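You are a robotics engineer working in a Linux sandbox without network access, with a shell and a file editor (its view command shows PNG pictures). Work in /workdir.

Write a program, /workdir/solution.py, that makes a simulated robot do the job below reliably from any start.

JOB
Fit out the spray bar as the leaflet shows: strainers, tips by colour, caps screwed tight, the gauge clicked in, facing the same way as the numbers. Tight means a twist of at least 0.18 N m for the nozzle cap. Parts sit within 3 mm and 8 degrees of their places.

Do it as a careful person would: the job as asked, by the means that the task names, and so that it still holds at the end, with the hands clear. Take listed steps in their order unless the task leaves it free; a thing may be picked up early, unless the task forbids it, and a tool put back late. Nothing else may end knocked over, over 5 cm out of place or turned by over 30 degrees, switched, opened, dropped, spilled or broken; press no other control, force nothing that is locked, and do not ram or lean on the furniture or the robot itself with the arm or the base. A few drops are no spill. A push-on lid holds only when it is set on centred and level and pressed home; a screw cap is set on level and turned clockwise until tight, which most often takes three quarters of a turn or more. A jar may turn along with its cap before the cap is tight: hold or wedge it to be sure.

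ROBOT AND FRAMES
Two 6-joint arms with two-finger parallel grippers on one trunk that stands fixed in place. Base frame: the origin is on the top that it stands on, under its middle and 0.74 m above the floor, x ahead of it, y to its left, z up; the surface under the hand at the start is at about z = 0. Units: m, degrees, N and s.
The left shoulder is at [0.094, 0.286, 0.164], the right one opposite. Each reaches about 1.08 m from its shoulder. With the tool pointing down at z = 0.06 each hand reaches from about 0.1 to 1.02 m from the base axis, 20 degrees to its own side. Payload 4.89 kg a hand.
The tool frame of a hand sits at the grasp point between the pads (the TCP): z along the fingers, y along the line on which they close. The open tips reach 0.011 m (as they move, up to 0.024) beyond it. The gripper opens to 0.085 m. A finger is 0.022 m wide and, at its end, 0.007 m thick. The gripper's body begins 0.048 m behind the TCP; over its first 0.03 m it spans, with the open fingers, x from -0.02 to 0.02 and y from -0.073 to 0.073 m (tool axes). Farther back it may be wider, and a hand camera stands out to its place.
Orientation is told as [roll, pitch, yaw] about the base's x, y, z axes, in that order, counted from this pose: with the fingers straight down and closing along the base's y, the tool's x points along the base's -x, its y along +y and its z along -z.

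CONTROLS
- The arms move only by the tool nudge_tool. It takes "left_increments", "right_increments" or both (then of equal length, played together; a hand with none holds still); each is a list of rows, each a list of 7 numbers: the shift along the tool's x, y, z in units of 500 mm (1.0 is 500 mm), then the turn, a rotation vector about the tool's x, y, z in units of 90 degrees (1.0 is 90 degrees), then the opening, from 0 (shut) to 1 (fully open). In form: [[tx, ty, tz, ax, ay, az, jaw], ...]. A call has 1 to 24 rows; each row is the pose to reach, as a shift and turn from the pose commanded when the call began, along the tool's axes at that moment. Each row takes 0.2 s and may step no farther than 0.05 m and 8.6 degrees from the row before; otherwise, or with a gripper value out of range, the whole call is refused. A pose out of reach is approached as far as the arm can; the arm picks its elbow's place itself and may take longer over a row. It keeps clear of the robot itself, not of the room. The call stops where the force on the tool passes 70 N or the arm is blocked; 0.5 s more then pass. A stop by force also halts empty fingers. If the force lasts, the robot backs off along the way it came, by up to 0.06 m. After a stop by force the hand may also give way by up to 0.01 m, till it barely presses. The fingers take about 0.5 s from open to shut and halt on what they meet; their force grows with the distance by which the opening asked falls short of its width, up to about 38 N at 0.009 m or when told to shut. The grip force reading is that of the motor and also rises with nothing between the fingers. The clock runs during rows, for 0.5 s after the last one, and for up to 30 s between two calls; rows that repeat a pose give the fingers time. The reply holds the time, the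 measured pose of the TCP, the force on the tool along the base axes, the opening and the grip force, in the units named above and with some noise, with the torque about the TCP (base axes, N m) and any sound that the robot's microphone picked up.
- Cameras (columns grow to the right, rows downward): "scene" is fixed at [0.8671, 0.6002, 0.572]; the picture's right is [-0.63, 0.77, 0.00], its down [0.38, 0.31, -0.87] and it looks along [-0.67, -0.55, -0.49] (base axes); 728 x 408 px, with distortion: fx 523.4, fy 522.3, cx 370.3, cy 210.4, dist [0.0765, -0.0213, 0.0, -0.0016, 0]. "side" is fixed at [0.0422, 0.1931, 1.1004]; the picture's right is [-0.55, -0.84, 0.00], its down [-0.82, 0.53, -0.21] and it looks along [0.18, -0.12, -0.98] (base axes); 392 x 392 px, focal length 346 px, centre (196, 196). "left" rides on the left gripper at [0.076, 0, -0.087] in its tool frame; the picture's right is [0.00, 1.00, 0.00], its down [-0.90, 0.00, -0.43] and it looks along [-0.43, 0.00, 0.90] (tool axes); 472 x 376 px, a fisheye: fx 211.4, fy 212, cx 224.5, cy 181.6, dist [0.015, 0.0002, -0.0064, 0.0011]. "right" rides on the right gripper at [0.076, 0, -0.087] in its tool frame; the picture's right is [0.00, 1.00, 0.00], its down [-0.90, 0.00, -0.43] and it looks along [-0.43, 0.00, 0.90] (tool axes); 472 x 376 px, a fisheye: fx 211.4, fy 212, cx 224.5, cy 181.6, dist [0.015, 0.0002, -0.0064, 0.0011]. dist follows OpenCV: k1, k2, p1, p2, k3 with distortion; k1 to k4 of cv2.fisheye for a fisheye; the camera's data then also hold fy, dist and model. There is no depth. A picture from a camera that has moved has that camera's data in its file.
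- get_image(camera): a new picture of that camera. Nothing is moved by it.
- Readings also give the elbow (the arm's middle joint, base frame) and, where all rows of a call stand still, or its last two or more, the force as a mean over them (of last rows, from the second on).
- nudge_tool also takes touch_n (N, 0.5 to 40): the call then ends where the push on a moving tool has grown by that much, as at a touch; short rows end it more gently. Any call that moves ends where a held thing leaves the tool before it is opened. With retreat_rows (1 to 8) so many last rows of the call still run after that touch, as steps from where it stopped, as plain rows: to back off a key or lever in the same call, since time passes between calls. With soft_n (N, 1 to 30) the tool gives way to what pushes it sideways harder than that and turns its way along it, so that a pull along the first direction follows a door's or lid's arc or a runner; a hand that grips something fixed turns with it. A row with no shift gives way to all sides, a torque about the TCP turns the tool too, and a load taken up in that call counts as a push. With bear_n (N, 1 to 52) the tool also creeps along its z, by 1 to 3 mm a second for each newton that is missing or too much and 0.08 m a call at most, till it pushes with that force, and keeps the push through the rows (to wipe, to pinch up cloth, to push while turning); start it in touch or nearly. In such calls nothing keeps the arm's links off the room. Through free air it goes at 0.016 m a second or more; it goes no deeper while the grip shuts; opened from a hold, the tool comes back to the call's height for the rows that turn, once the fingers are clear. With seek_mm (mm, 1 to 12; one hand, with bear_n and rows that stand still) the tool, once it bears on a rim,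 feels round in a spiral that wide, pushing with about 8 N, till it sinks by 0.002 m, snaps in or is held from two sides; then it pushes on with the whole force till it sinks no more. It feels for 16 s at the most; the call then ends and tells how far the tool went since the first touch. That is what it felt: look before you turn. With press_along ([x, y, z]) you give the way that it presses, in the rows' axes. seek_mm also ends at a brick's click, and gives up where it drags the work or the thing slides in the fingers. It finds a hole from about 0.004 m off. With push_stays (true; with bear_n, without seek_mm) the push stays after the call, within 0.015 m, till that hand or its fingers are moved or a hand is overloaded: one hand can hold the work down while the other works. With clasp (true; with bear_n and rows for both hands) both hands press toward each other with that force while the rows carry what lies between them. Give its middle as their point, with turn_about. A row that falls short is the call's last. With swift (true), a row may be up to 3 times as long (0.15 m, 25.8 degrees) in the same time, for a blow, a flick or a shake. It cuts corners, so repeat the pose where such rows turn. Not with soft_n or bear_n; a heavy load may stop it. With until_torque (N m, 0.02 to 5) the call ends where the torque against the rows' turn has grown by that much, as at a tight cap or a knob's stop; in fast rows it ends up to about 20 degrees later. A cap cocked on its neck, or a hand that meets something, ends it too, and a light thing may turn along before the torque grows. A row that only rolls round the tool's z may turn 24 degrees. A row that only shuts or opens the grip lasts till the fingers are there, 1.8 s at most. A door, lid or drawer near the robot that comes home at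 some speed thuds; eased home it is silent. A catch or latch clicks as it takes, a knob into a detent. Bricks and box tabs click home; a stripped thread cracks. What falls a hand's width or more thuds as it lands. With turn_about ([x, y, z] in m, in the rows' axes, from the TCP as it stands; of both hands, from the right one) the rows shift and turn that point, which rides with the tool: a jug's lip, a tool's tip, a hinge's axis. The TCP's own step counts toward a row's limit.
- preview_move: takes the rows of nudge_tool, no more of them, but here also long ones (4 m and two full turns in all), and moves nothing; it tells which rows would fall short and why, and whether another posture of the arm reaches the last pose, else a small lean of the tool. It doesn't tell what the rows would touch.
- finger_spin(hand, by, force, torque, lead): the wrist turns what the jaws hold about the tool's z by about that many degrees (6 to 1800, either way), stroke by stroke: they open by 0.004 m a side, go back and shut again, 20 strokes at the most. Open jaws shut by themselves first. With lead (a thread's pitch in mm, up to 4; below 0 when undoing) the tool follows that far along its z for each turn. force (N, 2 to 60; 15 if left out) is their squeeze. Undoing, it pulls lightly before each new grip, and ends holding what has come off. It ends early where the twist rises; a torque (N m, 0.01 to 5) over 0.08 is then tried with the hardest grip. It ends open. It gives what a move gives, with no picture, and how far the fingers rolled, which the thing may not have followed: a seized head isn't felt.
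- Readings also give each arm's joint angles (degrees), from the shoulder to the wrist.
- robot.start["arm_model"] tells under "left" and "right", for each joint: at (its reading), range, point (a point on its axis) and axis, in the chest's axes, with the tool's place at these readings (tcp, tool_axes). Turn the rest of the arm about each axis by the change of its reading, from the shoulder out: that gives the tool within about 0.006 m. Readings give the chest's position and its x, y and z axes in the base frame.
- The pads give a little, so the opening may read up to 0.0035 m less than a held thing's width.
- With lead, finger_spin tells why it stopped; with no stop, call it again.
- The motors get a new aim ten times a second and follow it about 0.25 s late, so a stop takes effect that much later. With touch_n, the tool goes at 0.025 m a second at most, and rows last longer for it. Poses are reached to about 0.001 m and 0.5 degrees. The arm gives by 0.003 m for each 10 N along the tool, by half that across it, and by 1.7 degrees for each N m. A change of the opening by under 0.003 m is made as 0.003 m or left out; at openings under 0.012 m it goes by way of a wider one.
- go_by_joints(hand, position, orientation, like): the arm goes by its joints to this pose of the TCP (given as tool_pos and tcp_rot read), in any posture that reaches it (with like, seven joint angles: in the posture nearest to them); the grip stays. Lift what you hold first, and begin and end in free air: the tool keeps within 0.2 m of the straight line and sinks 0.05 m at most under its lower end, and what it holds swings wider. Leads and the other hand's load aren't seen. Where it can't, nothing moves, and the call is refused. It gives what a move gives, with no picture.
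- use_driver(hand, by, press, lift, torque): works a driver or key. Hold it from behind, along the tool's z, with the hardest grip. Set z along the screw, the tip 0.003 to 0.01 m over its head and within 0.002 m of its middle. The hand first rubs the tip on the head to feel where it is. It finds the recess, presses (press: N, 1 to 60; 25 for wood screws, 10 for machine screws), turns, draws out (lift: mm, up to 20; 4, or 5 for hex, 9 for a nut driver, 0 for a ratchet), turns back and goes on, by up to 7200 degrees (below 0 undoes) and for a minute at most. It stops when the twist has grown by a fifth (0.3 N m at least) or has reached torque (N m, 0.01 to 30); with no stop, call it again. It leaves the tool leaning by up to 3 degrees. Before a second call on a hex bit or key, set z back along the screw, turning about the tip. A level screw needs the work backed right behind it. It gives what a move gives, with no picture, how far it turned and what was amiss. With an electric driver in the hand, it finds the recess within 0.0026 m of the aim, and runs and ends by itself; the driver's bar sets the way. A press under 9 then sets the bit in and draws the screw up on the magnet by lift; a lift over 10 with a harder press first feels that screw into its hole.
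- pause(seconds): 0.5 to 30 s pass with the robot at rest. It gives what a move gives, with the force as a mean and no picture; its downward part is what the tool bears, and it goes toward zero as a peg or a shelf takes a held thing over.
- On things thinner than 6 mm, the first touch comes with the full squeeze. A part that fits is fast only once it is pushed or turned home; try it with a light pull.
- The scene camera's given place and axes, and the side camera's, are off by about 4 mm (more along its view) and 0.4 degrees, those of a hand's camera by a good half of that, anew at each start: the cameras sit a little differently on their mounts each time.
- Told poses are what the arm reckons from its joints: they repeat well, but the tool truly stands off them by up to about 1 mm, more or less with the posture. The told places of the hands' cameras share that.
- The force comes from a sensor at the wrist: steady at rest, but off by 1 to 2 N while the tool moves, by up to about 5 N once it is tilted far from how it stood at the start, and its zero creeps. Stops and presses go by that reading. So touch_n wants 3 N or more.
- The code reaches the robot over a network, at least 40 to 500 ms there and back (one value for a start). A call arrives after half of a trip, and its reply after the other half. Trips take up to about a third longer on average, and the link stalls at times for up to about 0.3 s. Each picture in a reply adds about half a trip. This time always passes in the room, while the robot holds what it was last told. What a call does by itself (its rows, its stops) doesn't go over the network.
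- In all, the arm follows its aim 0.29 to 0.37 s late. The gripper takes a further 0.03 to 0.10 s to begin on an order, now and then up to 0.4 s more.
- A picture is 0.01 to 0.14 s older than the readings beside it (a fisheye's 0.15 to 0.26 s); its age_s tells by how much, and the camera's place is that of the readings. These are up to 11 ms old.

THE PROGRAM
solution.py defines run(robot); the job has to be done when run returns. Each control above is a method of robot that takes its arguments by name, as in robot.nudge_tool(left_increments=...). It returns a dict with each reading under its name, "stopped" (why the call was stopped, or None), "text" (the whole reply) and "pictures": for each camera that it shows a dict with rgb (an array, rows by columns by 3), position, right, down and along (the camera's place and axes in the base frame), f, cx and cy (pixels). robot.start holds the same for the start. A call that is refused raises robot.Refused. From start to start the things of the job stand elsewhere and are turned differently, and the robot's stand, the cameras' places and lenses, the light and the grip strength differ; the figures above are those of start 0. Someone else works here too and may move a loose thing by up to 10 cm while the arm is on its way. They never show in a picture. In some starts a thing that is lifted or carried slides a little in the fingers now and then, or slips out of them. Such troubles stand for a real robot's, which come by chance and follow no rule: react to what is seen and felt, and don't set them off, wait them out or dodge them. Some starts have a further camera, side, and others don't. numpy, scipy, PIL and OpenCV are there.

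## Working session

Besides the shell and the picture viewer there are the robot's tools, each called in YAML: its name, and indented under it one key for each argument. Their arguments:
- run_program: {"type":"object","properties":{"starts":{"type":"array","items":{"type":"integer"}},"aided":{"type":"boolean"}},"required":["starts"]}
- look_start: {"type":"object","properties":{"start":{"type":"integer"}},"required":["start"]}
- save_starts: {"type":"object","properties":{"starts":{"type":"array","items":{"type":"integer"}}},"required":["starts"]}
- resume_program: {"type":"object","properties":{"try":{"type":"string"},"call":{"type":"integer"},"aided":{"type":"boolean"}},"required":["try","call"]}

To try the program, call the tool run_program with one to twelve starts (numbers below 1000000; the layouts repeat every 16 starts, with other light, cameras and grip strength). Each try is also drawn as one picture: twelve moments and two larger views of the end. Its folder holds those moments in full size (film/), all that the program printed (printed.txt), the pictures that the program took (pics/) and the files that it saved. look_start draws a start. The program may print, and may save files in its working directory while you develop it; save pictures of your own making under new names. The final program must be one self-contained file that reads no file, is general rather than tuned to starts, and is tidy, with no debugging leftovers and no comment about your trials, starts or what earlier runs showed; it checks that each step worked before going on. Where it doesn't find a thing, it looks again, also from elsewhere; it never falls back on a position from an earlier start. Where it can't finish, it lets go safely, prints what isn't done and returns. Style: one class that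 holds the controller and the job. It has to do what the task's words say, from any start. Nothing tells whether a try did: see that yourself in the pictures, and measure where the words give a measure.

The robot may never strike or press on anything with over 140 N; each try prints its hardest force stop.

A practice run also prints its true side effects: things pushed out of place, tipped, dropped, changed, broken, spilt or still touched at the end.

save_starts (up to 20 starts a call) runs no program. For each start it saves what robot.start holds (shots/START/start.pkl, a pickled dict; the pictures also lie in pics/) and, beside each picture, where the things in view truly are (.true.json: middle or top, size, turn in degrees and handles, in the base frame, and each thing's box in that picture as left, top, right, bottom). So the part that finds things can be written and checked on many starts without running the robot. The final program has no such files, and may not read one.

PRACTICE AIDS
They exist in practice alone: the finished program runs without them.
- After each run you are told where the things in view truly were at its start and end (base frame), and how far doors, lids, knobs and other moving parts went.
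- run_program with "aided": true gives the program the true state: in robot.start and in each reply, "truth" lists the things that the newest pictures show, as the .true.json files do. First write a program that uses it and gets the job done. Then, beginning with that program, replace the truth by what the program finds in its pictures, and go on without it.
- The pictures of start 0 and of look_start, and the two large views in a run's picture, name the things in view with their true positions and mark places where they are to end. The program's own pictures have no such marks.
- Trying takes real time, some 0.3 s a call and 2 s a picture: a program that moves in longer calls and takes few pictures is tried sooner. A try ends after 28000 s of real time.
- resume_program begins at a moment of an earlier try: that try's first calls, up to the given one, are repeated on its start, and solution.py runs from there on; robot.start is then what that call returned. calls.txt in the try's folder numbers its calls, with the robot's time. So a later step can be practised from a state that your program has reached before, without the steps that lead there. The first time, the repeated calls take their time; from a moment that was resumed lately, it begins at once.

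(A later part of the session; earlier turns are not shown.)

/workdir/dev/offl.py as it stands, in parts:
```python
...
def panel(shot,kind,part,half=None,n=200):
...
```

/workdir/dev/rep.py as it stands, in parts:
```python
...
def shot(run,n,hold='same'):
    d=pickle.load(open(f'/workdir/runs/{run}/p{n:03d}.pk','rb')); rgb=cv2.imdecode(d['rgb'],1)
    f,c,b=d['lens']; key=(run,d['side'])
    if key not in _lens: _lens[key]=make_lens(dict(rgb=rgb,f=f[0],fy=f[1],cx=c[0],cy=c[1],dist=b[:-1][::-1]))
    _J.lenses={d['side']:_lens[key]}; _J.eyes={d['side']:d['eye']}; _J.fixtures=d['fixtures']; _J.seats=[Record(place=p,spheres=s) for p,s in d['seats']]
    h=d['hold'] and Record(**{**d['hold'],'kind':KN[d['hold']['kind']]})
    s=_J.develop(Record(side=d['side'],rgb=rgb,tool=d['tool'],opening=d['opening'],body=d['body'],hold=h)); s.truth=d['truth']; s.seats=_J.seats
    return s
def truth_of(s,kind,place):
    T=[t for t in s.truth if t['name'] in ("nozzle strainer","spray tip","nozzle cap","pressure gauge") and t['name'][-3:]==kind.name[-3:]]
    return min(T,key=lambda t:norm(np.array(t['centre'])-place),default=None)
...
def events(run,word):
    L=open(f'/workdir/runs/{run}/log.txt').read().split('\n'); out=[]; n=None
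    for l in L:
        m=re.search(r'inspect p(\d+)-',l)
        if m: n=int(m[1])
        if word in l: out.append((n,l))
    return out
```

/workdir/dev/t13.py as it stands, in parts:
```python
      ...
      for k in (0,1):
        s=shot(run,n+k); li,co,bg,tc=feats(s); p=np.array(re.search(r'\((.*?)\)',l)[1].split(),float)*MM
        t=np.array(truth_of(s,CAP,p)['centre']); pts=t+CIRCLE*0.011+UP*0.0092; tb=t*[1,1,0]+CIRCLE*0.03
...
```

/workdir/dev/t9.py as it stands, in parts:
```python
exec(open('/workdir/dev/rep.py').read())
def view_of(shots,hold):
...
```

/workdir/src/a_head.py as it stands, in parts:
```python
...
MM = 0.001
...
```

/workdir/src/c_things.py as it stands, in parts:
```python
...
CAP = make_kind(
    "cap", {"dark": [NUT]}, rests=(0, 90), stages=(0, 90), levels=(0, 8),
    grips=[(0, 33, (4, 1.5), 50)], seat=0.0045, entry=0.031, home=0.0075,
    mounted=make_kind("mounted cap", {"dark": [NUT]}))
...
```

run_program:
  starts: [17,18,19,20,22,23,25,27,28,29,30,31]
  aided: true

```text
start 17: the program ran to its end; ended at 1038 s after 360 calls; force stops 0; side effects: none; picture: runs/013_start17/film.png
truly, at the start (base frame, m): nozzle strainer middle [0.27, 0.512, 0.012], turned 139.0 degrees; spray tip middle [0.422, 0.351, 0.012], turned -45.0 degrees; nozzle strainer middle [0.106, 0.229, 0.012], turned -84.0 degrees; spray tip middle [0.349, 0.537, 0.012], turned 14.0 degrees; nozzle strainer middle [0.255, 0.321, 0.017], turned -90.0 degrees; spray tip middle [0.345, 0.273, 0.018], turned -90.0 degrees; nozzle strainer middle [0.191, 0.201, 0.012], turned -171.0 degrees; spray tip middle [0.398, 0.276, 0.012], turned 114.0 degrees; nozzle cap middle [0.216, -0.163, 0.018], turned 6.0 degrees; nozzle cap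 middle [0.191, -0.369, 0.01], turned -118.0 degrees; nozzle cap middle [0.282, -0.177, 0.018], turned -95.0 degrees; nozzle cap middle [0.259, -0.372, 0.01], turned 94.0 degrees; pressure gauge middle [0.488, -0.341, 0.011], turned 169.0 degrees; leaflet middle [0.539, 0.056, 0.133], turned -89.0 degrees; black tip block middle [0.345, 0.345, 0.006], turned -90.0 degrees; white strainer block middle [0.255, 0.345, 0.007], turned -90.0 degrees
truly, at the end (base frame, m): nozzle strainer middle [0.3, -0.06, 0.066], turned -13.0 degrees; spray tip middle [0.3, 0.135, 0.084], turned -63.0 degrees; nozzle strainer middle [0.3, 0.005, 0.066], turned -133.0 degrees; spray tip middle [0.3, 0.07, 0.084], turned 44.0 degrees; nozzle strainer middle [0.3, 0.135, 0.066], turned -76.0 degrees; spray tip middle [0.3, 0.005, 0.084], turned 45.0 degrees; nozzle strainer middle [0.3, 0.07, 0.066], turned -93.0 degrees; spray tip middle [0.299, -0.06, 0.084], turned 144.0 degrees; nozzle cap middle [0.3, 0.135, 0.074], turned -27.0 degrees; nozzle cap middle [0.3, 0.07, 0.074], turned -92.0 degrees; nozzle cap middle [0.3, -0.06, 0.074], turned 149.0 degrees; nozzle cap middle [0.3, 0.005, 0.074], turned -179.0 degrees; pressure gauge middle [0.3, -0.122, 0.095], turned -90.0 degrees; black tip block middle [0.345, 0.345, 0.006], turned -90.0 degrees; blue gauge block middle [0.425, -0.27, 0.011], turned -90.0 degrees; white strainer block middle [0.255, 0.345, 0.007], turned -90.0 degrees
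left 0 setbacks 1

start 18: the program ran to its end; ended at 224 s after 106 calls; force stops 0; side effects: bar strainer3 is still touched; picture: runs/013_start18/film.png
truly, at the start (base frame, m): nozzle strainer middle [0.097, 0.239, 0.017], turned -56.0 degrees; spray tip middle [0.381, 0.15, 0.012], turned -75.0 degrees; nozzle strainer middle [0.123, 0.199, 0.017], turned -56.0 degrees; spray tip middle [0.227, 0.328, 0.012], turned -75.0 degrees; nozzle strainer middle [0.15, 0.159, 0.017], turned -56.0 degrees; spray tip middle [0.275, 0.095, 0.012], turned -76.0 degrees; nozzle strainer middle [0.2, 0.066, 0.008], turned -168.0 degrees; spray tip middle [0.356, 0.266, 0.012], turned 128.0 degrees; nozzle cap middle [0.363, -0.261, 0.01], turned -19.0 degrees; nozzle cap middle [0.171, -0.37, 0.018], turned 167.0 degrees; nozzle cap middle [0.239, -0.348, 0.018], turned -72.0 degrees; nozzle cap middle [0.478, -0.417, 0.01], turned 72.0 degrees; pressure gauge middle [0.434, -0.273, 0.011], turned 16.0 degrees; leaflet middle [0.596, -0.154, 0.133], turned -91.0 degrees; blue gauge block middle [0.375, -0.37, 0.011], turned -90.0 degrees; black tip block middle [0.295, 0.245, 0.006], turned -90.0 degrees
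truly, at the end (base frame, m): nozzle strainer middle [0.25, -0.095, 0.066], turned -179.0 degrees; spray tip middle [0.381, 0.15, 0.012], turned -75.0 degrees; nozzle strainer middle [0.25, -0.03, 0.066], turned -16.0 degrees; spray tip middle [0.227, 0.328, 0.012], turned -75.0 degrees; nozzle strainer middle [0.25, 0.035, 0.066], turned 20.0 degrees; spray tip middle [0.275, 0.095, 0.012], turned -76.0 degrees; nozzle strainer middle [0.426, 0.499, 0.328], turned -123.0 degrees; spray tip middle [0.356, 0.266, 0.012], turned 128.0 degrees; nozzle cap middle [0.363, -0.261, 0.01], turned -19.0 degrees; nozzle cap middle [0.171, -0.37, 0.018], turned 167.0 degrees; nozzle cap middle [0.239, -0.348, 0.018], turned -72.0 degrees; nozzle cap middle [0.478, -0.417, 0.01], turned 72.0 degrees; pressure gauge middle [0.434, -0.273, 0.011], turned 16.0 degrees; blue gauge block middle [0.375, -0.37, 0.011], turned -90.0 degrees; white kitting board middle [0.206, -0.377, 0.006], turned -94.0 degrees; black tip block middle [0.295, 0.245, 0.006], turned -90.0 degrees
Stopped: the strainer could not be fitted. Not done: strainer 4, red tip 1, yellow tip 2, green tip 3, red tip 4, cap 1, cap 2, cap 3, cap 4, gauge 5
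left 10 setbacks 10

start 19: the program ran to its end; ended at 979 s after 331 calls; force stops 0; side effects: none; picture: runs/013_start19/film.png
truly, at the start (base frame, m): nozzle strainer middle [0.181, 0.359, 0.012], turned -4.0 degrees; spray tip middle [0.439, 0.236, 0.018], turned -91.0 degrees; nozzle strainer middle [0.276, 0.296, 0.017], turned -94.0 degrees; spray tip middle [0.475, 0.333, 0.011], turned 67.0 degrees; nozzle strainer middle [0.272, 0.248, 0.017], turned -94.0 degrees; spray tip middle [0.357, 0.178, 0.012], turned 11.0 degrees; nozzle strainer middle [0.113, 0.147, 0.012], turned 3.0 degrees; spray tip middle [0.356, 0.247, 0.012], turned 23.0 degrees; nozzle cap middle [0.262, -0.199, 0.01], turned 21.0 degrees; nozzle cap middle [0.05, -0.26, 0.01], turned 106.0 degrees; nozzle cap middle [0.326, -0.345, 0.018], turned 85.0 degrees; nozzle cap middle [0.189, -0.461, 0.01], turned 129.0 degrees; pressure gauge middle [0.433, -0.374, 0.035], turned 92.0 degrees; leaflet middle [0.596, -0.027, 0.133], turned -86.0 degrees; blue gauge block middle [0.425, -0.32, 0.011], turned -90.0 degrees; black tip block middle [0.439, 0.26, 0.006], turned -91.0 degrees
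truly, at the end (base frame, m): spray tip middle [0.3, 0.085, 0.084], turned -136.0 degrees; nozzle strainer middle [0.3, 0.02, 0.066], turned 126.0 degrees; spray tip middle [0.3, 0.02, 0.084], turned -110.0 degrees; nozzle strainer middle [0.3, 0.085, 0.066], turned -49.0 degrees; spray tip middle [0.3, -0.045, 0.084], turned -169.0 degrees; spray tip middle [0.299, -0.11, 0.084], turned -112.0 degrees; nozzle cap middle [0.3, -0.045, 0.074], turned 105.0 degrees; nozzle cap middle [0.3, -0.11, 0.074], turned 73.0 degrees; nozzle cap middle [0.3, 0.085, 0.074], turned -124.0 degrees; nozzle cap middle [0.3, 0.02, 0.074], turned 84.0 degrees; pressure gauge middle [0.3, -0.172, 0.095], turned -89.0 degrees; blue gauge block middle [0.425, -0.32, 0.011], turned -90.0 degrees; white kitting board middle [0.295, -0.32, 0.006], turned -90.0 degrees; black tip block middle [0.439, 0.26, 0.006], turned -91.0 degrees; white strainer block middle [0.274, 0.272, 0.007], turned -94.0 degrees
left 0 setbacks 0

start 20: the program ran to its end; ended at 969 s after 465 calls; force stops 0; side effects: bar cap1 is still touched; picture: runs/013_start20/film.png
truly, at the start (base frame, m): nozzle strainer middle [0.189, 0.394, 0.017], turned -68.0 degrees; spray tip middle [0.343, 0.198, 0.018], turned -51.0 degrees; nozzle strainer middle [0.207, 0.349, 0.017], turned -68.0 degrees; spray tip middle [0.324, 0.436, 0.012], turned 93.0 degrees; nozzle strainer middle [0.175, 0.293, 0.008], turned 143.0 degrees; spray tip middle [0.386, 0.076, 0.012], turned 179.0 degrees; nozzle strainer middle [0.18, 0.187, 0.012], turned -159.0 degrees; spray tip middle [0.508, 0.259, 0.012], turned 99.0 degrees; nozzle cap middle [0.233, -0.094, 0.01], turned 150.0 degrees; nozzle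 cap middle [0.283, -0.345, 0.018], turned 16.0 degrees; nozzle cap middle [0.247, -0.206, 0.01], turned -91.0 degrees; nozzle cap middle [0.344, -0.368, 0.018], turned 26.0 degrees; pressure gauge middle [0.474, -0.406, 0.011], turned 117.0 degrees; leaflet middle [0.593, -0.108, 0.133], turned -89.0 degrees; blue gauge block middle [0.425, -0.32, 0.011], turned -90.0 degrees
truly, at the end (base frame, m): nozzle strainer middle [0.3, -0.045, 0.066], turned 142.0 degrees; spray tip middle [0.299, 0.085, 0.084], turned -53.0 degrees; nozzle strainer middle [0.3, 0.085, 0.066], turned -157.0 degrees; spray tip middle [0.3, 0.02, 0.084], turned 48.0 degrees; nozzle strainer middle [0.3, -0.11, 0.066], turned -107.0 degrees; spray tip middle [0.3, -0.044, 0.084], turned 90.0 degrees; nozzle strainer middle [0.3, 0.02, 0.066], turned -90.0 degrees; spray tip middle [0.301, -0.111, 0.084], turned 173.0 degrees; nozzle cap middle [0.3, 0.085, 0.074], turned 85.0 degrees; nozzle cap middle [0.416, -0.5, 0.331], turned 131.0 degrees; nozzle cap middle [0.3, 0.02, 0.079], turned -61.0 degrees; nozzle cap middle [0.344, -0.368, 0.018], turned 26.0 degrees; pressure gauge middle [0.474, -0.406, 0.011], turned 117.0 degrees; blue gauge block middle [0.425, -0.32, 0.011], turned -90.0 degrees; white kitting board middle [0.297, -0.345, 0.006], turned -102.0 degrees; black tip block middle [0.339, 0.27, 0.006], turned -87.0 degrees
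Stopped: the cap could not be fitted. Not done: cap 2, cap 3, cap 4, gauge 5
left 4 setbacks 10

start 22: the program ran to its end; ended at 990 s after 450 calls; force stops 0; side effects: none; picture: runs/013_start22/film.png
truly, at the start (base frame, m): nozzle strainer middle [0.211, 0.419, 0.012], turned -94.0 degrees; spray tip middle [0.345, 0.271, 0.018], turned -90.0 degrees; nozzle strainer middle [0.154, 0.332, 0.012], turned -170.0 degrees; spray tip middle [0.497, 0.351, 0.012], turned -175.0 degrees; nozzle strainer middle [0.255, 0.271, 0.017], turned -90.0 degrees; spray tip middle [0.345, 0.223, 0.018], turned -90.0 degrees; nozzle strainer middle [0.032, 0.135, 0.012], turned -19.0 degrees; spray tip middle [0.399, 0.296, 0.012], turned -25.0 degrees; nozzle cap middle [0.129, -0.23, 0.018], turned -27.0 degrees; nozzle cap middle [0.183, -0.382, 0.01], turned -63.0 degrees; nozzle cap middle [0.242, -0.217, 0.018], turned 121.0 degrees; nozzle cap middle [0.362, -0.407, 0.01], turned 86.0 degrees; pressure gauge middle [0.334, -0.318, 0.011], turned 144.0 degrees; leaflet middle [0.569, -0.082, 0.133], turned -90.0 degrees; blue gauge block middle [0.395, -0.252, 0.011], turned -70.0 degrees; black tip block middle [0.345, 0.295, 0.006], turned -90.0 degrees
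truly, at the end (base frame, m): nozzle strainer middle [0.3, -0.11, 0.066], turned -45.0 degrees; spray tip middle [0.301, 0.085, 0.084], turned -30.0 degrees; nozzle strainer middle [0.3, 0.02, 0.066], turned 163.0 degrees; spray tip middle [0.301, 0.02, 0.084], turned 50.0 degrees; nozzle strainer middle [0.3, 0.085, 0.066], turned -44.0 degrees; spray tip middle [0.301, -0.045, 0.084], turned 136.0 degrees; nozzle strainer middle [0.301, -0.045, 0.066], turned -91.0 degrees; spray tip middle [0.3, -0.109, 0.084], turned -175.0 degrees; nozzle cap middle [0.3, 0.085, 0.074], turned 105.0 degrees; nozzle cap middle [0.3, 0.02, 0.079], turned -3.0 degrees; nozzle cap middle [0.185, -0.055, 0.01], turned -44.0 degrees; nozzle cap middle [0.362, -0.407, 0.01], turned 86.0 degrees; pressure gauge middle [0.334, -0.318, 0.011], turned 144.0 degrees; black tip block middle [0.345, 0.295, 0.006], turned -90.0 degrees; blue gauge block middle [0.395, -0.252, 0.011], turned -70.0 degrees; white strainer block middle [0.255, 0.295, 0.007], turned -90.0 degrees
Stopped: the cap could not be fitted. Not done: cap 2, cap 3, cap 4, gauge 5
left 4 setbacks 11

start 23: the program ran to its end; ended at 1170 s after 565 calls; force stops 0; side effects: bar cap1 is still touched; picture: runs/013_start23/film.png
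truly, at the start (base frame, m): nozzle strainer middle [0.182, 0.319, 0.012], turned -113.0 degrees; spray tip middle [0.168, 0.044, 0.012], turned 176.0 degrees; nozzle strainer middle [0.14, 0.109, 0.012], turned 156.0 degrees; spray tip middle [0.243, 0.331, 0.012], turned 119.0 degrees; nozzle strainer middle [0.154, 0.198, 0.012], turned -85.0 degrees; spray tip middle [0.32, 0.106, 0.009], turned -91.0 degrees; nozzle strainer middle [0.129, 0.021, 0.012], turned -5.0 degrees; spray tip middle [0.417, 0.207, 0.009], turned 88.0 degrees; nozzle cap middle [0.075, -0.263, 0.01], turned -57.0 degrees; nozzle cap middle [0.273, -0.439, 0.018], turned -75.0 degrees; nozzle cap middle [0.336, -0.413, 0.018], turned -65.0 degrees; nozzle cap middle [0.362, -0.548, 0.01], turned 155.0 degrees; pressure gauge middle [0.539, -0.324, 0.011], turned -90.0 degrees; leaflet middle [0.582, -0.063, 0.133], turned -83.0 degrees; blue gauge block middle [0.425, -0.42, 0.011], turned -90.0 degrees; black tip block middle [0.359, 0.201, 0.006], turned -84.0 degrees
truly, at the end (base frame, m): nozzle strainer middle [0.3, -0.015, 0.066], turned -61.0 degrees; spray tip middle [0.3, -0.015, 0.084], turned -5.0 degrees; nozzle strainer middle [0.3, -0.21, 0.066], turned -118.0 degrees; spray tip middle [0.3, -0.08, 0.084], turned 58.0 degrees; nozzle strainer middle [0.3, -0.08, 0.066], turned -26.0 degrees; spray tip middle [0.3, -0.146, 0.084], turned -92.0 degrees; nozzle strainer middle [0.3, -0.145, 0.066], turned 87.0 degrees; spray tip middle [0.299, -0.21, 0.084], turned 15.0 degrees; nozzle cap middle [0.3, -0.015, 0.079], turned -70.0 degrees; nozzle cap middle [0.423, -0.5, 0.323], turned 79.0 degrees; nozzle cap middle [0.336, -0.413, 0.018], turned -65.0 degrees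; nozzle cap middle [0.362, -0.548, 0.01], turned 155.0 degrees; pressure gauge middle [0.539, -0.324, 0.011], turned -90.0 degrees; blue gauge block middle [0.425, -0.42, 0.011], turned -90.0 degrees; white kitting board middle [0.301, -0.406, 0.006], turned -86.0 degrees
Stopped: the cap could not be fitted. Not done: cap 1, cap 2, cap 3, cap 4, gauge 5
left 5 setbacks 15

start 25: the program ran to its end; ended at 945 s after 331 calls; force stops 0; side effects: none; picture: runs/013_start25/film.png
truly, at the start (base frame, m): nozzle strainer middle [0.35, 0.4, 0.012], turned -155.0 degrees; spray tip middle [0.308, 0.202, 0.018], turned -96.0 degrees; nozzle strainer middle [0.054, 0.295, 0.012], turned 42.0 degrees; spray tip middle [0.349, 0.47, 0.012], turned -100.0 degrees; nozzle strainer middle [0.064, 0.227, 0.012], turned 104.0 degrees; spray tip middle [0.303, 0.154, 0.018], turned -96.0 degrees; nozzle strainer middle [0.223, 0.176, 0.012], turned -21.0 degrees; spray tip middle [0.288, 0.45, 0.012], turned 163.0 degrees; nozzle cap middle [0.01, -0.224, 0.01], turned 122.0 degrees; nozzle cap middle [0.301, -0.482, 0.01], turned 26.0 degrees; nozzle cap middle [0.276, -0.289, 0.018], turned -68.0 degrees; nozzle cap middle [0.367, -0.398, 0.01], turned -115.0 degrees; pressure gauge middle [0.327, -0.211, 0.011], turned 29.0 degrees; leaflet middle [0.522, 0.065, 0.133], turned -79.0 degrees; black tip block middle [0.311, 0.226, 0.006], turned -96.0 degrees
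truly, at the end (base frame, m): nozzle strainer middle [0.25, 0.02, 0.066], turned 36.0 degrees; spray tip middle [0.25, 0.085, 0.084], turned -157.0 degrees; spray tip middle [0.25, 0.02, 0.084], turned 79.0 degrees; spray tip middle [0.25, -0.045, 0.084], turned 115.0 degrees; nozzle strainer middle [0.25, 0.086, 0.066], turned 6.0 degrees; spray tip middle [0.25, -0.11, 0.084], turned -18.0 degrees; nozzle cap middle [0.25, -0.045, 0.074], turned 101.0 degrees; nozzle cap middle [0.25, 0.02, 0.074], turned 170.0 degrees; nozzle cap middle [0.25, 0.085, 0.074], turned 75.0 degrees; nozzle cap middle [0.25, -0.11, 0.074], turned -30.0 degrees; pressure gauge middle [0.25, -0.172, 0.095], turned -90.0 degrees; blue gauge block middle [0.375, -0.32, 0.011], turned -90.0 degrees; white kitting board middle [0.245, -0.32, 0.006], turned -90.0 degrees
left 0 setbacks 0

start 27: the program ran to its end; ended at 1150 s after 382 calls; force stops 0; side effects: none; picture: runs/013_start27/film.png
truly, at the start (base frame, m): nozzle strainer middle [0.405, 0.411, 0.012], turned -143.0 degrees; spray tip middle [0.41, 0.232, 0.009], turned 91.0 degrees; nozzle strainer middle [0.167, 0.153, 0.017], turned -97.0 degrees; spray tip middle [0.442, 0.333, 0.012], turned 145.0 degrees; nozzle strainer middle [0.215, 0.111, 0.008], turned 100.0 degrees; spray tip middle [0.371, 0.111, 0.012], turned 136.0 degrees; nozzle strainer middle [0.252, 0.17, 0.012], turned -61.0 degrees; spray tip middle [0.492, 0.267, 0.012], turned -34.0 degrees; nozzle cap middle [0.22, -0.332, 0.018], turned 8.0 degrees; nozzle cap middle [0.332, -0.501, 0.01], turned -129.0 degrees; nozzle cap middle [0.403, -0.268, 0.01], turned 50.0 degrees; nozzle cap middle [0.269, -0.384, 0.018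], turned -71.0 degrees; pressure gauge middle [0.548, -0.31, 0.011], turned -39.0 degrees; leaflet middle [0.532, -0.006, 0.133], turned -88.0 degrees; blue gauge block middle [0.425, -0.37, 0.011], turned -90.0 degrees; black tip block middle [0.36, 0.267, 0.006], turned -93.0 degrees
truly, at the end (base frame, m): nozzle strainer middle [0.3, -0.03, 0.066], turned -97.0 degrees; spray tip middle [0.3, 0.035, 0.084], turned -37.0 degrees; nozzle strainer middle [0.3, 0.035, 0.066], turned 1.0 degrees; spray tip middle [0.3, -0.03, 0.084], turned 130.0 degrees; nozzle strainer middle [0.3, -0.161, 0.066], turned -30.0 degrees; spray tip middle [0.3, -0.095, 0.084], turned -78.0 degrees; nozzle strainer middle [0.3, -0.095, 0.066], turned -118.0 degrees; spray tip middle [0.3, -0.16, 0.084], turned -18.0 degrees; nozzle cap middle [0.3, 0.035, 0.074], turned 55.0 degrees; nozzle cap middle [0.3, -0.095, 0.074], turned -151.0 degrees; nozzle cap middle [0.3, -0.16, 0.074], turned 58.0 degrees; nozzle cap middle [0.3, -0.03, 0.074], turned -107.0 degrees; pressure gauge middle [0.3, -0.222, 0.095], turned -92.0 degrees; blue gauge block middle [0.425, -0.37, 0.011], turned -90.0 degrees; white kitting board middle [0.246, -0.346, 0.006], turned -104.0 degrees; black tip block middle [0.36, 0.267, 0.006], turned -93.0 degrees
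left 0 setbacks 2

start 28: the program ran to its end; ended at 1264 s after 507 calls; force stops 0; side effects: bar cap0 is still touched; picture: runs/013_start28/film.png
truly, at the start (base frame, m): nozzle strainer middle [0.357, 0.436, 0.012], turned 116.0 degrees; spray tip middle [0.453, 0.16, 0.018], turned -98.0 degrees; nozzle strainer middle [0.209, 0.33, 0.012], turned -91.0 degrees; spray tip middle [0.383, 0.388, 0.012], turned 83.0 degrees; nozzle strainer middle [0.199, 0.272, 0.012], turned 17.0 degrees; spray tip middle [0.333, 0.21, 0.012], turned -76.0 degrees; nozzle strainer middle [0.255, 0.223, 0.017], turned -90.0 degrees; spray tip middle [0.358, 0.326, 0.012], turned 158.0 degrees; nozzle cap middle [0.207, -0.24, 0.018], turned -39.0 degrees; nozzle cap middle [0.148, -0.305, 0.018], turned -93.0 degrees; nozzle cap middle [0.407, -0.165, 0.01], turned -108.0 degrees; nozzle cap middle [0.208, -0.32, 0.018], turned -71.0 degrees; pressure gauge middle [0.434, -0.459, 0.011], turned -15.0 degrees; leaflet middle [0.625, -0.057, 0.133], turned -93.0 degrees; black tip block middle [0.456, 0.183, 0.006], turned -98.0 degrees; white strainer block middle [0.255, 0.295, 0.007], turned -90.0 degrees
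truly, at the end (base frame, m): nozzle strainer middle [0.3, 0.085, 0.066], turned 115.0 degrees; spray tip middle [0.3, 0.085, 0.084], turned -8.0 degrees; nozzle strainer middle [0.3, -0.046, 0.066], turned -180.0 degrees; spray tip middle [0.3, 0.02, 0.084], turned 37.0 degrees; nozzle strainer middle [0.3, 0.02, 0.066], turned -11.0 degrees; spray tip middle [0.3, -0.046, 0.084], turned 22.0 degrees; nozzle strainer middle [0.3, -0.11, 0.066], turned 35.0 degrees; spray tip middle [0.299, -0.111, 0.084], turned 172.0 degrees; nozzle cap middle [0.424, -0.5, 0.331], turned 47.0 degrees; nozzle cap middle [0.3, 0.085, 0.074], turned 28.0 degrees; nozzle cap middle [0.407, -0.165, 0.01], turned -108.0 degrees; nozzle cap middle [0.3, 0.02, 0.079], turned -35.0 degrees; pressure gauge middle [0.434, -0.459, 0.011], turned -15.0 degrees; blue gauge block middle [0.425, -0.32, 0.011], turned -90.0 degrees; white strainer block middle [0.255, 0.295, 0.007], turned -90.0 degrees
Stopped: the cap could not be fitted. Not done: cap 2, cap 3, cap 4, gauge 5
left 4 setbacks 12

start 29: the program ran to its end; ended at 952 s after 324 calls; force stops 0; side effects: none; picture: runs/013_start29/film.png
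truly, at the start (base frame, m): nozzle strainer middle [0.195, 0.328, 0.012], turned 172.0 degrees; spray tip middle [0.338, 0.161, 0.012], turned 15.0 degrees; nozzle strainer middle [0.288, 0.328, 0.012], turned 111.0 degrees; spray tip middle [0.425, 0.361, 0.012], turned 31.0 degrees; nozzle strainer middle [0.074, 0.115, 0.012], turned -156.0 degrees; spray tip middle [0.382, 0.054, 0.012], turned -75.0 degrees; nozzle strainer middle [0.381, 0.118, 0.012], turned -20.0 degrees; spray tip middle [0.306, 0.276, 0.012], turned -79.0 degrees; nozzle cap middle [0.146, -0.156, 0.01], turned -86.0 degrees; nozzle cap middle [0.215, -0.386, 0.018], turned -78.0 degrees; nozzle cap middle [0.413, -0.229, 0.01], turned 109.0 degrees; nozzle cap middle [0.277, -0.384, 0.018], turned -56.0 degrees; pressure gauge middle [0.576, -0.239, 0.011], turned -23.0 degrees; blue gauge block middle [0.425, -0.32, 0.011], turned -90.0 degrees; leaflet middle [0.537, 0.07, 0.133], turned -82.0 degrees; black tip block middle [0.345, 0.295, 0.006], turned -90.0 degrees
truly, at the end (base frame, m): nozzle strainer middle [0.3, -0.11, 0.066], turned -85.0 degrees; spray tip middle [0.3, -0.11, 0.084], turned -150.0 degrees; nozzle strainer middle [0.3, 0.084, 0.066], turned 97.0 degrees; spray tip middle [0.3, 0.019, 0.084], turned 45.0 degrees; nozzle strainer middle [0.3, -0.045, 0.066], turned 177.0 degrees; spray tip middle [0.301, -0.045, 0.084], turned 165.0 degrees; nozzle strainer middle [0.3, 0.019, 0.066], turned 26.0 degrees; spray tip middle [0.3, 0.084, 0.084], turned -34.0 degrees; nozzle cap middle [0.3, 0.085, 0.074], turned -120.0 degrees; nozzle cap middle [0.3, -0.045, 0.074], turned -46.0 degrees; nozzle cap middle [0.3, -0.11, 0.074], turned 177.0 degrees; nozzle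 cap middle [0.3, 0.02, 0.074], turned -152.0 degrees; pressure gauge middle [0.3, -0.172, 0.095], turned -91.0 degrees; blue gauge block middle [0.425, -0.32, 0.011], turned -90.0 degrees; black tip block middle [0.345, 0.295, 0.006], turned -90.0 degrees; white kitting board middle [0.246, -0.354, 0.006], turned -89.0 degrees
left 0 setbacks 0

start 30: the program ran to its end; ended at 973 s after 337 calls; force stops 0; side effects: none; picture: runs/013_start30/film.png
truly, at the start (base frame, m): nozzle strainer middle [0.332, 0.404, 0.012], turned 102.0 degrees; spray tip middle [0.305, 0.288, 0.012], turned -80.0 degrees; nozzle strainer middle [0.194, 0.349, 0.012], turned -114.0 degrees; spray tip middle [0.338, 0.348, 0.011], turned 87.0 degrees; nozzle strainer middle [0.067, 0.168, 0.012], turned -44.0 degrees; spray tip middle [0.219, 0.067, 0.012], turned -40.0 degrees; nozzle strainer middle [0.196, 0.221, 0.012], turned -71.0 degrees; spray tip middle [0.38, 0.282, 0.018], turned -84.0 degrees; nozzle cap middle [0.159, -0.207, 0.018], turned 31.0 degrees; nozzle cap middle [0.156, -0.276, 0.018], turned -90.0 degrees; nozzle cap middle [0.229, -0.227, 0.018], turned -79.0 degrees; nozzle cap middle [0.31, -0.44, 0.01], turned 40.0 degrees; pressure gauge middle [0.525, -0.264, 0.011], turned -36.0 degrees; leaflet middle [0.589, 0.055, 0.133], turned -105.0 degrees; black tip block middle [0.383, 0.258, 0.006], turned -84.0 degrees; blue gauge block middle [0.425, -0.32, 0.011], turned -90.0 degrees
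truly, at the end (base frame, m): nozzle strainer middle [0.3, 0.085, 0.066], turned 115.0 degrees; spray tip middle [0.3, -0.11, 0.084], turned -36.0 degrees; nozzle strainer middle [0.3, -0.045, 0.066], turned -178.0 degrees; spray tip middle [0.3, 0.02, 0.084], turned -177.0 degrees; nozzle strainer middle [0.3, -0.11, 0.066], turned 61.0 degrees; spray tip middle [0.301, -0.045, 0.084], turned -176.0 degrees; nozzle strainer middle [0.3, 0.02, 0.066], turned -31.0 degrees; spray tip middle [0.3, 0.085, 0.084], turned -54.0 degrees; nozzle cap middle [0.3, -0.11, 0.074], turned 30.0 degrees; nozzle cap middle [0.3, 0.085, 0.074], turned 167.0 degrees; nozzle cap middle [0.3, 0.02, 0.074], turned 21.0 degrees; nozzle cap middle [0.3, -0.045, 0.074], turned 177.0 degrees; pressure gauge middle [0.301, -0.172, 0.095], turned -91.0 degrees; blue gauge block middle [0.425, -0.32, 0.011], turned -90.0 degrees; black tip block middle [0.383, 0.258, 0.006], turned -84.0 degrees; white strainer block middle [0.255, 0.295, 0.007], turned -90.0 degrees
left 0 setbacks 0

start 31: the program ran to its end; ended at 870 s after 321 calls; force stops 0; side effects: none; picture: runs/013_start31/film.png
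truly, at the start (base frame, m): nozzle strainer middle [0.201, 0.405, 0.012], turned 150.0 degrees; spray tip middle [0.394, 0.265, 0.012], turned 176.0 degrees; nozzle strainer middle [0.167, 0.308, 0.012], turned -73.0 degrees; spray tip middle [0.421, 0.386, 0.012], turned -103.0 degrees; nozzle strainer middle [0.184, 0.259, 0.012], turned 64.0 degrees; spray tip middle [0.333, 0.121, 0.012], turned -28.0 degrees; nozzle strainer middle [0.195, 0.079, 0.012], turned 39.0 degrees; spray tip middle [0.403, 0.335, 0.012], turned -110.0 degrees; nozzle cap middle [0.14, -0.199, 0.01], turned -153.0 degrees; nozzle cap middle [0.049, -0.189, 0.01], turned -11.0 degrees; nozzle cap middle [0.374, -0.093, 0.01], turned 50.0 degrees; nozzle cap middle [0.326, -0.351, 0.018], turned -57.0 degrees; pressure gauge middle [0.438, -0.277, 0.011], turned 32.0 degrees; leaflet middle [0.569, 0.044, 0.133], turned -106.0 degrees; black tip block middle [0.345, 0.295, 0.006], turned -90.0 degrees; blue gauge block middle [0.449, -0.353, 0.011], turned -81.0 degrees
truly, at the end (base frame, m): nozzle strainer middle [0.3, -0.045, 0.066], turned -149.0 degrees; spray tip middle [0.3, -0.11, 0.084], turned 116.0 degrees; nozzle strainer middle [0.3, -0.11, 0.066], turned 18.0 degrees; spray tip middle [0.3, 0.02, 0.084], turned 153.0 degrees; nozzle strainer middle [0.3, 0.02, 0.066], turned 132.0 degrees; spray tip middle [0.3, -0.045, 0.084], turned -29.0 degrees; nozzle strainer middle [0.3, 0.085, 0.066], turned -79.0 degrees; spray tip middle [0.3, 0.085, 0.084], turned 130.0 degrees; nozzle cap middle [0.3, 0.085, 0.074], turned -121.0 degrees; nozzle cap middle [0.3, 0.02, 0.074], turned -78.0 degrees; nozzle cap middle [0.3, -0.045, 0.074], turned 106.0 degrees; nozzle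 cap middle [0.3, -0.11, 0.079], turned 33.0 degrees; pressure gauge middle [0.438, -0.277, 0.011], turned 32.0 degrees; blue gauge block middle [0.449, -0.353, 0.011], turned -81.0 degrees; black tip block middle [0.345, 0.295, 0.006], turned -90.0 degrees; white kitting board middle [0.295, -0.32, 0.006], turned -90.0 degrees
Stopped: the cap could not be fitted. Not done: cap 4, gauge 5
left 2 setbacks 11
```

```bash
cd /workdir; for s in 17 18 20 22 23 27 28 31; do echo "S$s"; grep -h "SETBACK" runs/013_start$s/log.txt | cut -c1-110 | awk '{t=$1; $1="";$2="";$3="";$4=""; if($0!=p) printf "%s%s; ", t,$0; else printf "\" "; p=$0} END{print ""}'; done; grep -h "upright mounted cap" runs/013_*/log.txt | awk '{print $9,$13}' | tr '\n' ' '; grep -h "'text'" runs/013_start17/log.txt; sed -n '/== strainer 4/,$p' runs/013_start18/log.txt | head -20 | cut -c1-200
```

```text
S17
206    the fingers missed the red tip; 
S18
191    the strainer can't be put in place as it is held; 194    there is nowhere to set the strainer down; " " " " " " " " 
S20
590    the cap isn't seated; 620    the place on the bar doesn't look as it should; " " " " " " " " 
S22
171    the fingers missed the strainer; 612    the cap isn't seated; 640    the place on the bar doesn't look as it should; " " " " " " " 990    the left hand finds no clear way; 
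S23
305    the fingers met something on their way to the green tip; 325    the fingers missed the green tip; " 401    the green tip slipped out of the fingers; 518    the red tip can't be put in place as it is held; 678    the cap isn't seated; 727    the cap doesn't go in; " 832    the place on the bar doesn't look as it should; 904    the cap doesn't go in; 953    the place on the bar doesn't look as it should; " 1065    the cap doesn't go in; 1110    the place on the bar doesn't look as it should; " 
S27
378    the fingers missed the green tip; " 
S28
53    the strainer slipped out of the fingers; 336    the yellow tip slipped out of the fingers; 751    the cap isn't seated; 780    the place on the bar doesn't look as it should; 855    the cap doesn't go in; 903    the place on the bar doesn't look as it should; " 1025    the cap doesn't go in; " 1167    the place on the bar doesn't look as it should; " " 
S31
44    the fingers missed the strainer; 840    the cap isn't seated; 854    no grip reaches the cap; " " " " " " " " 
m0.86 2.5) m0.80 2.8) m0.91 1.7) m0.83 1.6) m0.83 1.6) m0.84 1.2) m0.91 1.6) m0.85 1.4) m0.80 2.9) m0.81 3.9) m0.86 1.6) m0.82 3.0) m0.85 3.8) m0.81 0.6) m0.82 0.9) m0.93 0.9) m0.85 2.1) m0.86 1.1) m0.85 1.2) m0.90 0.4) m0.84 1.7) m0.85 0.9) m0.83 3.9) m0.85 1.3) m0.84 1.3) m0.91 1.8) m0.84 1.7) m0.80 1.4) m0.82 0.5) m0.90 0.7) m0.79 1.4) m0.86 2.5) m0.81 1.7) m0.92 1.7) m0.80 3.2)   488 c250 ['stopped', 'text', 'clock', 'chest position', 'chest axes', 'fingers rolled', 'strokes', 'truth', 'pictures']
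  159 c79 == strainer 4 try 0 real 285
  159 c79   plan left c0.5(0.3 0.1 0.0) lean0 w21 tilt 0>0 
  165 c83   inspect p23-24 [[-15, -40, -86], [-15, 40, -60]]
  165 c83   locate strainer (200.5 65.8 8.8) t80 h-46 m0.93 TRUE-est (-0.5 0.2 -0.8) t80 y-168
  165 c83   plan left c5.4(5.1 0.3 0.0) lean-80 w13 tilt 0>0 STAGE (380.0 -110.0 8.8) t80
  171 c87   inspect p25-26 [[-15, 40, -85], [-15, -39, -60]]
  171 c87   locate strainer (200.8 65.6 8.8) t80 h-46 m0.91 TRUE-est (-0.8 0.4 -0.8) t80 y-168
  171 c87   plan left c4.0(3.7 0.3 0.0) lean-80 w13 tilt 0>0 STAGE (380.0 -110.0 8.8) t80
  179 c90   closed op 13.3 off (0.4 -0.2 0.1)
  191 c96   inspect p27-28 [[-15, 40, -60], [-16, -40, -60]]
  191 c96   held d (4.6 0.1 -6.8) turn [  0.  -19.6   0. ] m0.85 tilt 60.2 TRUE-old(tool) (0.6 0.4 0.7) t80 y-33
  191 c96 !! SETBACK the strainer can't be put in place as it is held
  194 c97 !! SETBACK there is nowhere to set the strainer down
  198 c98 !! SETBACK there is nowhere to set the strainer down
  201 c99 !! SETBACK there is nowhere to set the strainer down
  204 c100 !! SETBACK there is nowhere to set the strainer down
  207 c101 !! SETBACK there is nowhere to set the strainer down
  210 c102 !! SETBACK there is nowhere to set the strainer down
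  213 c103 !! SETBACK there is nowhere to set the strainer down
  216 c104 !! SETBACK there is nowhere to set the strainer down
```

```bash
cd /workdir && export OMP_NUM_THREADS=1 && cat > dev/t14.py <<'EOF'
exec(open('/workdir/dev/rep.py').read())
P=[]
for run in sys.argv[1:]:
    for n,l in events(run,'upright mounted cap')[-2:]:
        ss=[shot(run,n),shot(run,n+1)]; p=np.array(re.search(r'\((.*?)\)',l)[1].split(),float)*MM
        t=np.array(truth_of(ss[1],CAP,p)['centre']); T=Record(kind=CAP,place=t,axes=np.eye(3))
        print(run[9:],n,l[l.index(' m0'):]); P+=[panel(s,CAP,T,n=200) for s in ss]
while len(P)%4: P.append(P[0]*0)
cv2.imwrite('v/a.png',np.vstack([np.hstack(P[k:k+4]) for k in range(0,len(P),4)]))
EOF
python3 dev/t14.py 013_start20 013_start22 013_start28 013_start31
```

```text
20 63  m0.80 d (-0.4 0.4 2.9) TRUE-est (0.8 -0.7 -2.9) t0 y105
20 69  m0.81 d (0.1 -0.3 3.9) TRUE-est (0.4 1.1 -3.9) t0 y-61
22 61  m0.86 d (-0.8 0.1 1.6) TRUE-est (0.7 0.5 -1.6) t0 y125
22 67  m0.82 d (-1.3 -0.8 3.0) TRUE-est (0.9 1.0 -3.0) t0 y-3
28 73  m0.85 d (-0.0 0.0 0.9) TRUE-est (-0.5 0.2 -0.9) t0 y41
28 79  m0.83 d (-0.4 -1.0 3.9) TRUE-est (0.2 1.1 -3.9) t0 y4
31 73  m0.92 d (-0.4 -0.1 1.7) TRUE-est (-0.0 0.6 -1.7) t0 y125
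31 79  m0.80 d (-0.4 1.2 3.2) TRUE-est (0.6 -0.8 -3.2) t0 y33
```

View /workdir/v/a.png

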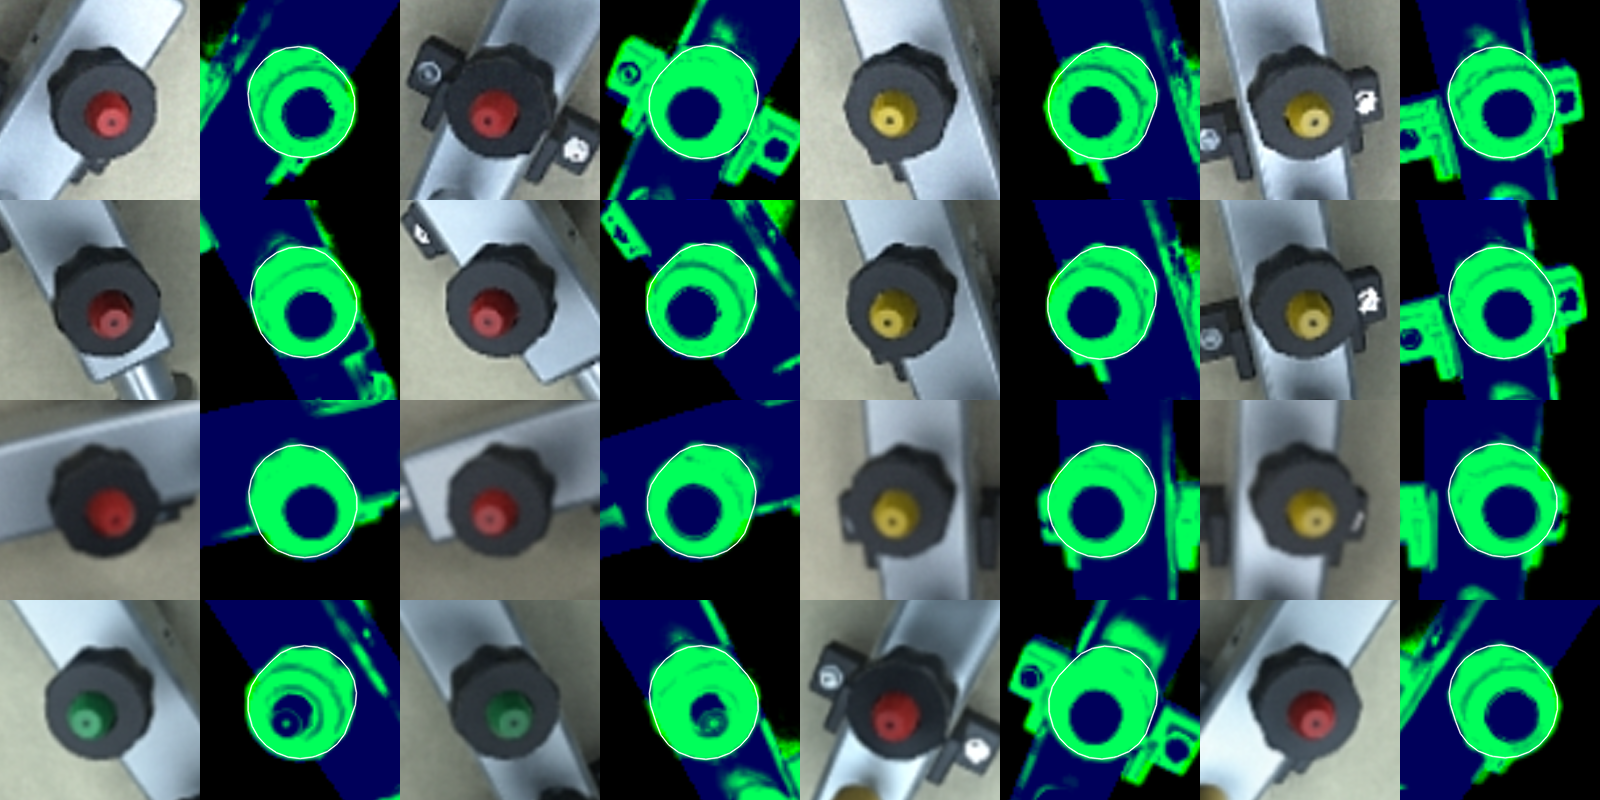

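```bash
cd /workdir && show(){ awk -v a=$2 -v b=$3 '$1>=a && $1<=b' runs/013_start$1/log.txt | grep -v "inspect\|rim \|upright" | cut -c1-6,11-190; echo; }; show 28 38 56; grep "locate strainer" runs/013_start28/log.txt | cut -c1-120; show 28 320 380; show 23 285 440; show 27 360 440
```

```text
   40   locate strainer (255.1 223.0 17.0) t0 h0 m0.94 TRUE-est (-0.1 -0.0 -0.0) t0 y-90
   40   plan left c0.9(0.6 0.3 0.0) lean20 w21 tilt 20>20 
   49   closed op 20.0 off (0.4 -0.2 0.3)
   51     > stopped in row 4 (left hand): the held thing left the tool;   F [0.7, 0.0, -0.5] op 0.0
   53 !! SETBACK the strainer slipped out of the fingers
   53 == strainer 1 try 1 real 94
   53   plan left c0.7(0.4 0.3 0.0) lean20 w21 tilt 20>20 

   40 c16   locate strainer (255.1 223.0 17.0) t0 h0 m0.94 TRUE-est (-0.1 -0.0 -0.0) t0 y-90
   60 c25   locate strainer (357.3 436.4 12.0) t0 h0 m0.94 TRUE-est (-0.3 -0.4 0.0) t0 y116
  104 c47   locate strainer (199.8 271.7 12.0) t0 h0 m0.93 TRUE-est (-0.8 0.3 -0.0) t0 y17
  154 c69   locate strainer (209.4 329.7 12.0) t0 h0 m0.95 TRUE-est (-0.4 0.3 0.0) t0 y-91
  230 c101   locate strainer (286.9 189.1 11.9) t0 h0 m0.96 TRUE-est (0.1 -0.1 0.1) t0 y-41
  321    locate yellow tip (382.9 387.9 11.9) t0 h0 m0.95 TRUE-est (0.1 0.1 0.1) t0 y83
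  321    plan left c0.6(0.5 0.1 0.0) lean10 w13 tilt 10>10 
  330    closed op 13.3 off (0.5 0.1 0.8)
  332      > stopped in row 13 (left hand): the held thing left the tool;  heard: thud F [0.0, 0.6, 0.0] op 0.0
  336  !! SETBACK the yellow tip slipped out of the fingers
  336  == yellow tip 2 try 1 real 558
  355  stock p46 eyes ['(-1.6 -0.2 2.2)', '(1.1 -0.6 -1.5)'] socket (300.0 -171.4 74.5) gau[434, -458]0.95 cap[148, -304]0.97 cap[208, -319]0.96 cap[207, -239]0.96 cap[407, -163]0.95 gre
  355    plan left c0.0(0.0 0.0 0.0) lean0 w13 tilt 0>0 
  367    locate yellow tip (370.2 15.4 9.1) t108 h-4 m0.94 TRUE-est (-0.2 0.6 -0.1) t109 y118
  367    plan left c6.9(1.1 5.5 0.3) lean-90 w21 tilt 18>49 STAGE (185.0 -50.0 11.4) t41
  376    closed op 20.4 off (-0.0 -0.2 -0.2)

  286    locate green tip (320.0 106.3 9.0) t108 h-177 m0.96 TRUE-est (-0.0 -0.3 -0.0) t108 y-91
  286    plan right c9.0(2.2 3.8 1.0) lean100 w21 tilt 8>59 STAGE (405.0 -170.0 11.4) t41
  298    locate green tip (318.5 106.6 9.3) t108 h-177 m0.94 TRUE-est (1.5 -0.6 -0.3) t108 y-91
  298    plan right c6.8(2.0 3.8 1.0) lean100 w21 tilt 8>59 STAGE (405.0 -170.0 11.4) t41
  301      > stopped in row 16 (right hand): TOUCH on  F [0.0, 0.5, 1.5] op 0.0356
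  305    closed op 35.6 off (-0.4 0.3 4.8)
  305  !! SETBACK the fingers met something on their way to the green tip
  308  == green tip 3 try 1 real 541
  308    plan right c8.0(3.7 3.9 0.3) lean-90 w21 tilt 18>49 STAGE (405.0 -170.0 11.4) t41
  318    locate green tip (321.4 105.7 15.0) t108 h-177 m0.95 TRUE-est (-1.4 0.3 -6.0) t108 y-91
  318    plan right c4.7(1.2 1.8 1.8) lean-90 w13 tilt 23>51 STAGE (405.0 -170.0 11.4) t41
  325    closed op 17.2 off (0.4 0.5 0.4)
  325  !! SETBACK the fingers missed the green tip
  329  == green tip 3 try 2 real 570
  329    plan right c5.5(2.0 2.5 1.0) lean100 w13 tilt 17>60 STAGE (405.0 -170.0 11.4) t41
  338    locate green tip (313.5 108.0 17.3) t41 h149 m0.85 TRUE-est (6.5 -3.0 -8.3) t108 y-90
  338    plan left c4.9(1.2 0.6 1.1) lean30 w13 tilt 20>30 
  351    locate green tip (320.0 104.6 9.1) t108 h-177 m0.94 TRUE-est (-0.0 0.4 -0.1) t108 y-90
  351    plan right c10.9(4.6 2.5 1.8) lean100 w13 tilt 8>60 STAGE (405.0 -170.0 11.4) t41
  364    locate green tip (315.6 105.3 14.9) t108 h-176 m0.93 TRUE-est (4.4 -0.3 -5.9) t108 y-90
  364    plan right c5.7(2.2 2.5 1.0) lean100 w13 tilt 17>60 STAGE (405.0 -170.0 11.4) t41
  372    closed op 0.0 off (-0.8 0.9 2.5)
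  372  !! SETBACK the fingers missed the green tip
  376  == green tip 3 try 3 real 633
  376    plan right c6.0(2.5 1.8 1.8) lean-90 w13 tilt 23>51 STAGE (405.0 -170.0 11.4) t41
  386    locate green tip (317.3 86.7 15.0) t108 h145 m0.95 TRUE-est (-1.3 -0.7 -6.0) t109 y2
  386    plan right c5.8(3.6 1.2 1.0) lean-80 w13 tilt 28>41 STAGE (405.0 -170.0 11.4) t41
  392    locate green tip (316.0 85.1 15.0) t108 h145 m0.95 TRUE-est (0.0 0.9 -6.0) t109 y2
  392    plan right c4.5(2.3 1.2 1.0) lean-80 w13 tilt 28>41 STAGE (405.0 -170.0 11.4) t41
  399    closed op 11.2 off (-0.2 -0.4 0.7)
  399      > stopped in row 5 (right hand): the held thing left the tool;   F [-0.9, 0.2, -0.5] op 0.0
  401  !! SETBACK the green tip slipped out of the fingers
  404  == green tip 3 try 4 real 674
  439  stock p66 eyes ['(-1.4 1.5 -1.3)', '(5.6 4.3 -4.6)'] socket (297.8 -273.1 74.5) gau[537, -325]0.95 cap[72, -265]0.96 cap[270, -442]0.95 cap[334, -415]0.93 cap[360, -547]0.93 gre[3
  439    plan left c0.2(0.1 0.1 0.0) lean10 w13 tilt 10>10 

  364  == green tip 3 try 0 real 613
  364    plan left c0.0(0.0 0.0 0.0) lean0 w13 tilt 0>0 
  370    locate green tip (371.0 110.6 12.1) t0 h0 m0.94 TRUE-est (-0.0 0.4 -0.1) t0 y136
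  370    plan left c0.0(0.0 0.0 0.0) lean0 w13 tilt 0>0 
  378    closed op 0.0 off (-0.5 -0.2 0.2)
  378  !! SETBACK the fingers missed the green tip
  382  == green tip 3 try 1 real 639
  382    plan left c0.0(0.0 0.0 0.0) lean0 w13 tilt 0>0 
  391    locate green tip (364.5 76.1 17.3) t41 h-105 m0.93 TRUE-est (-1.5 -1.1 -6.3) t40 y144
  391    plan left c2.3(1.2 0.3 0.8) lean-20 w13 tilt 25>20 
  397    locate green tip (364.8 81.7 11.5) t41 h-96 m0.92 TRUE-est (0.2 2.3 -0.5) t40 y144
  397    plan left c1.7(1.3 0.1 0.3) lean-10 w13 tilt 33>10 
  405    closed op 0.0 off (0.4 -1.9 3.9)
  405  !! SETBACK the fingers missed the green tip
  409  == green tip 3 try 2 real 685
  409    plan left c1.8(0.8 0.3 0.8) lean20 w13 tilt 22>20 
  420    locate green tip (362.9 99.8 11.4) t41 h-144 m0.94 TRUE-est (0.1 0.2 -0.4) t41 y135
  420    plan left c5.2(2.4 1.0 1.8) lean40 w13 tilt 10>40 
  426    locate green tip (362.7 99.6 11.4) t41 h-145 m0.94 TRUE-est (0.3 0.4 -0.4) t41 y135
  426    plan left c3.7(0.9 1.0 1.8) lean40 w13 tilt 10>40 
  435    closed op 13.2 off (-0.4 0.0 0.3)
```

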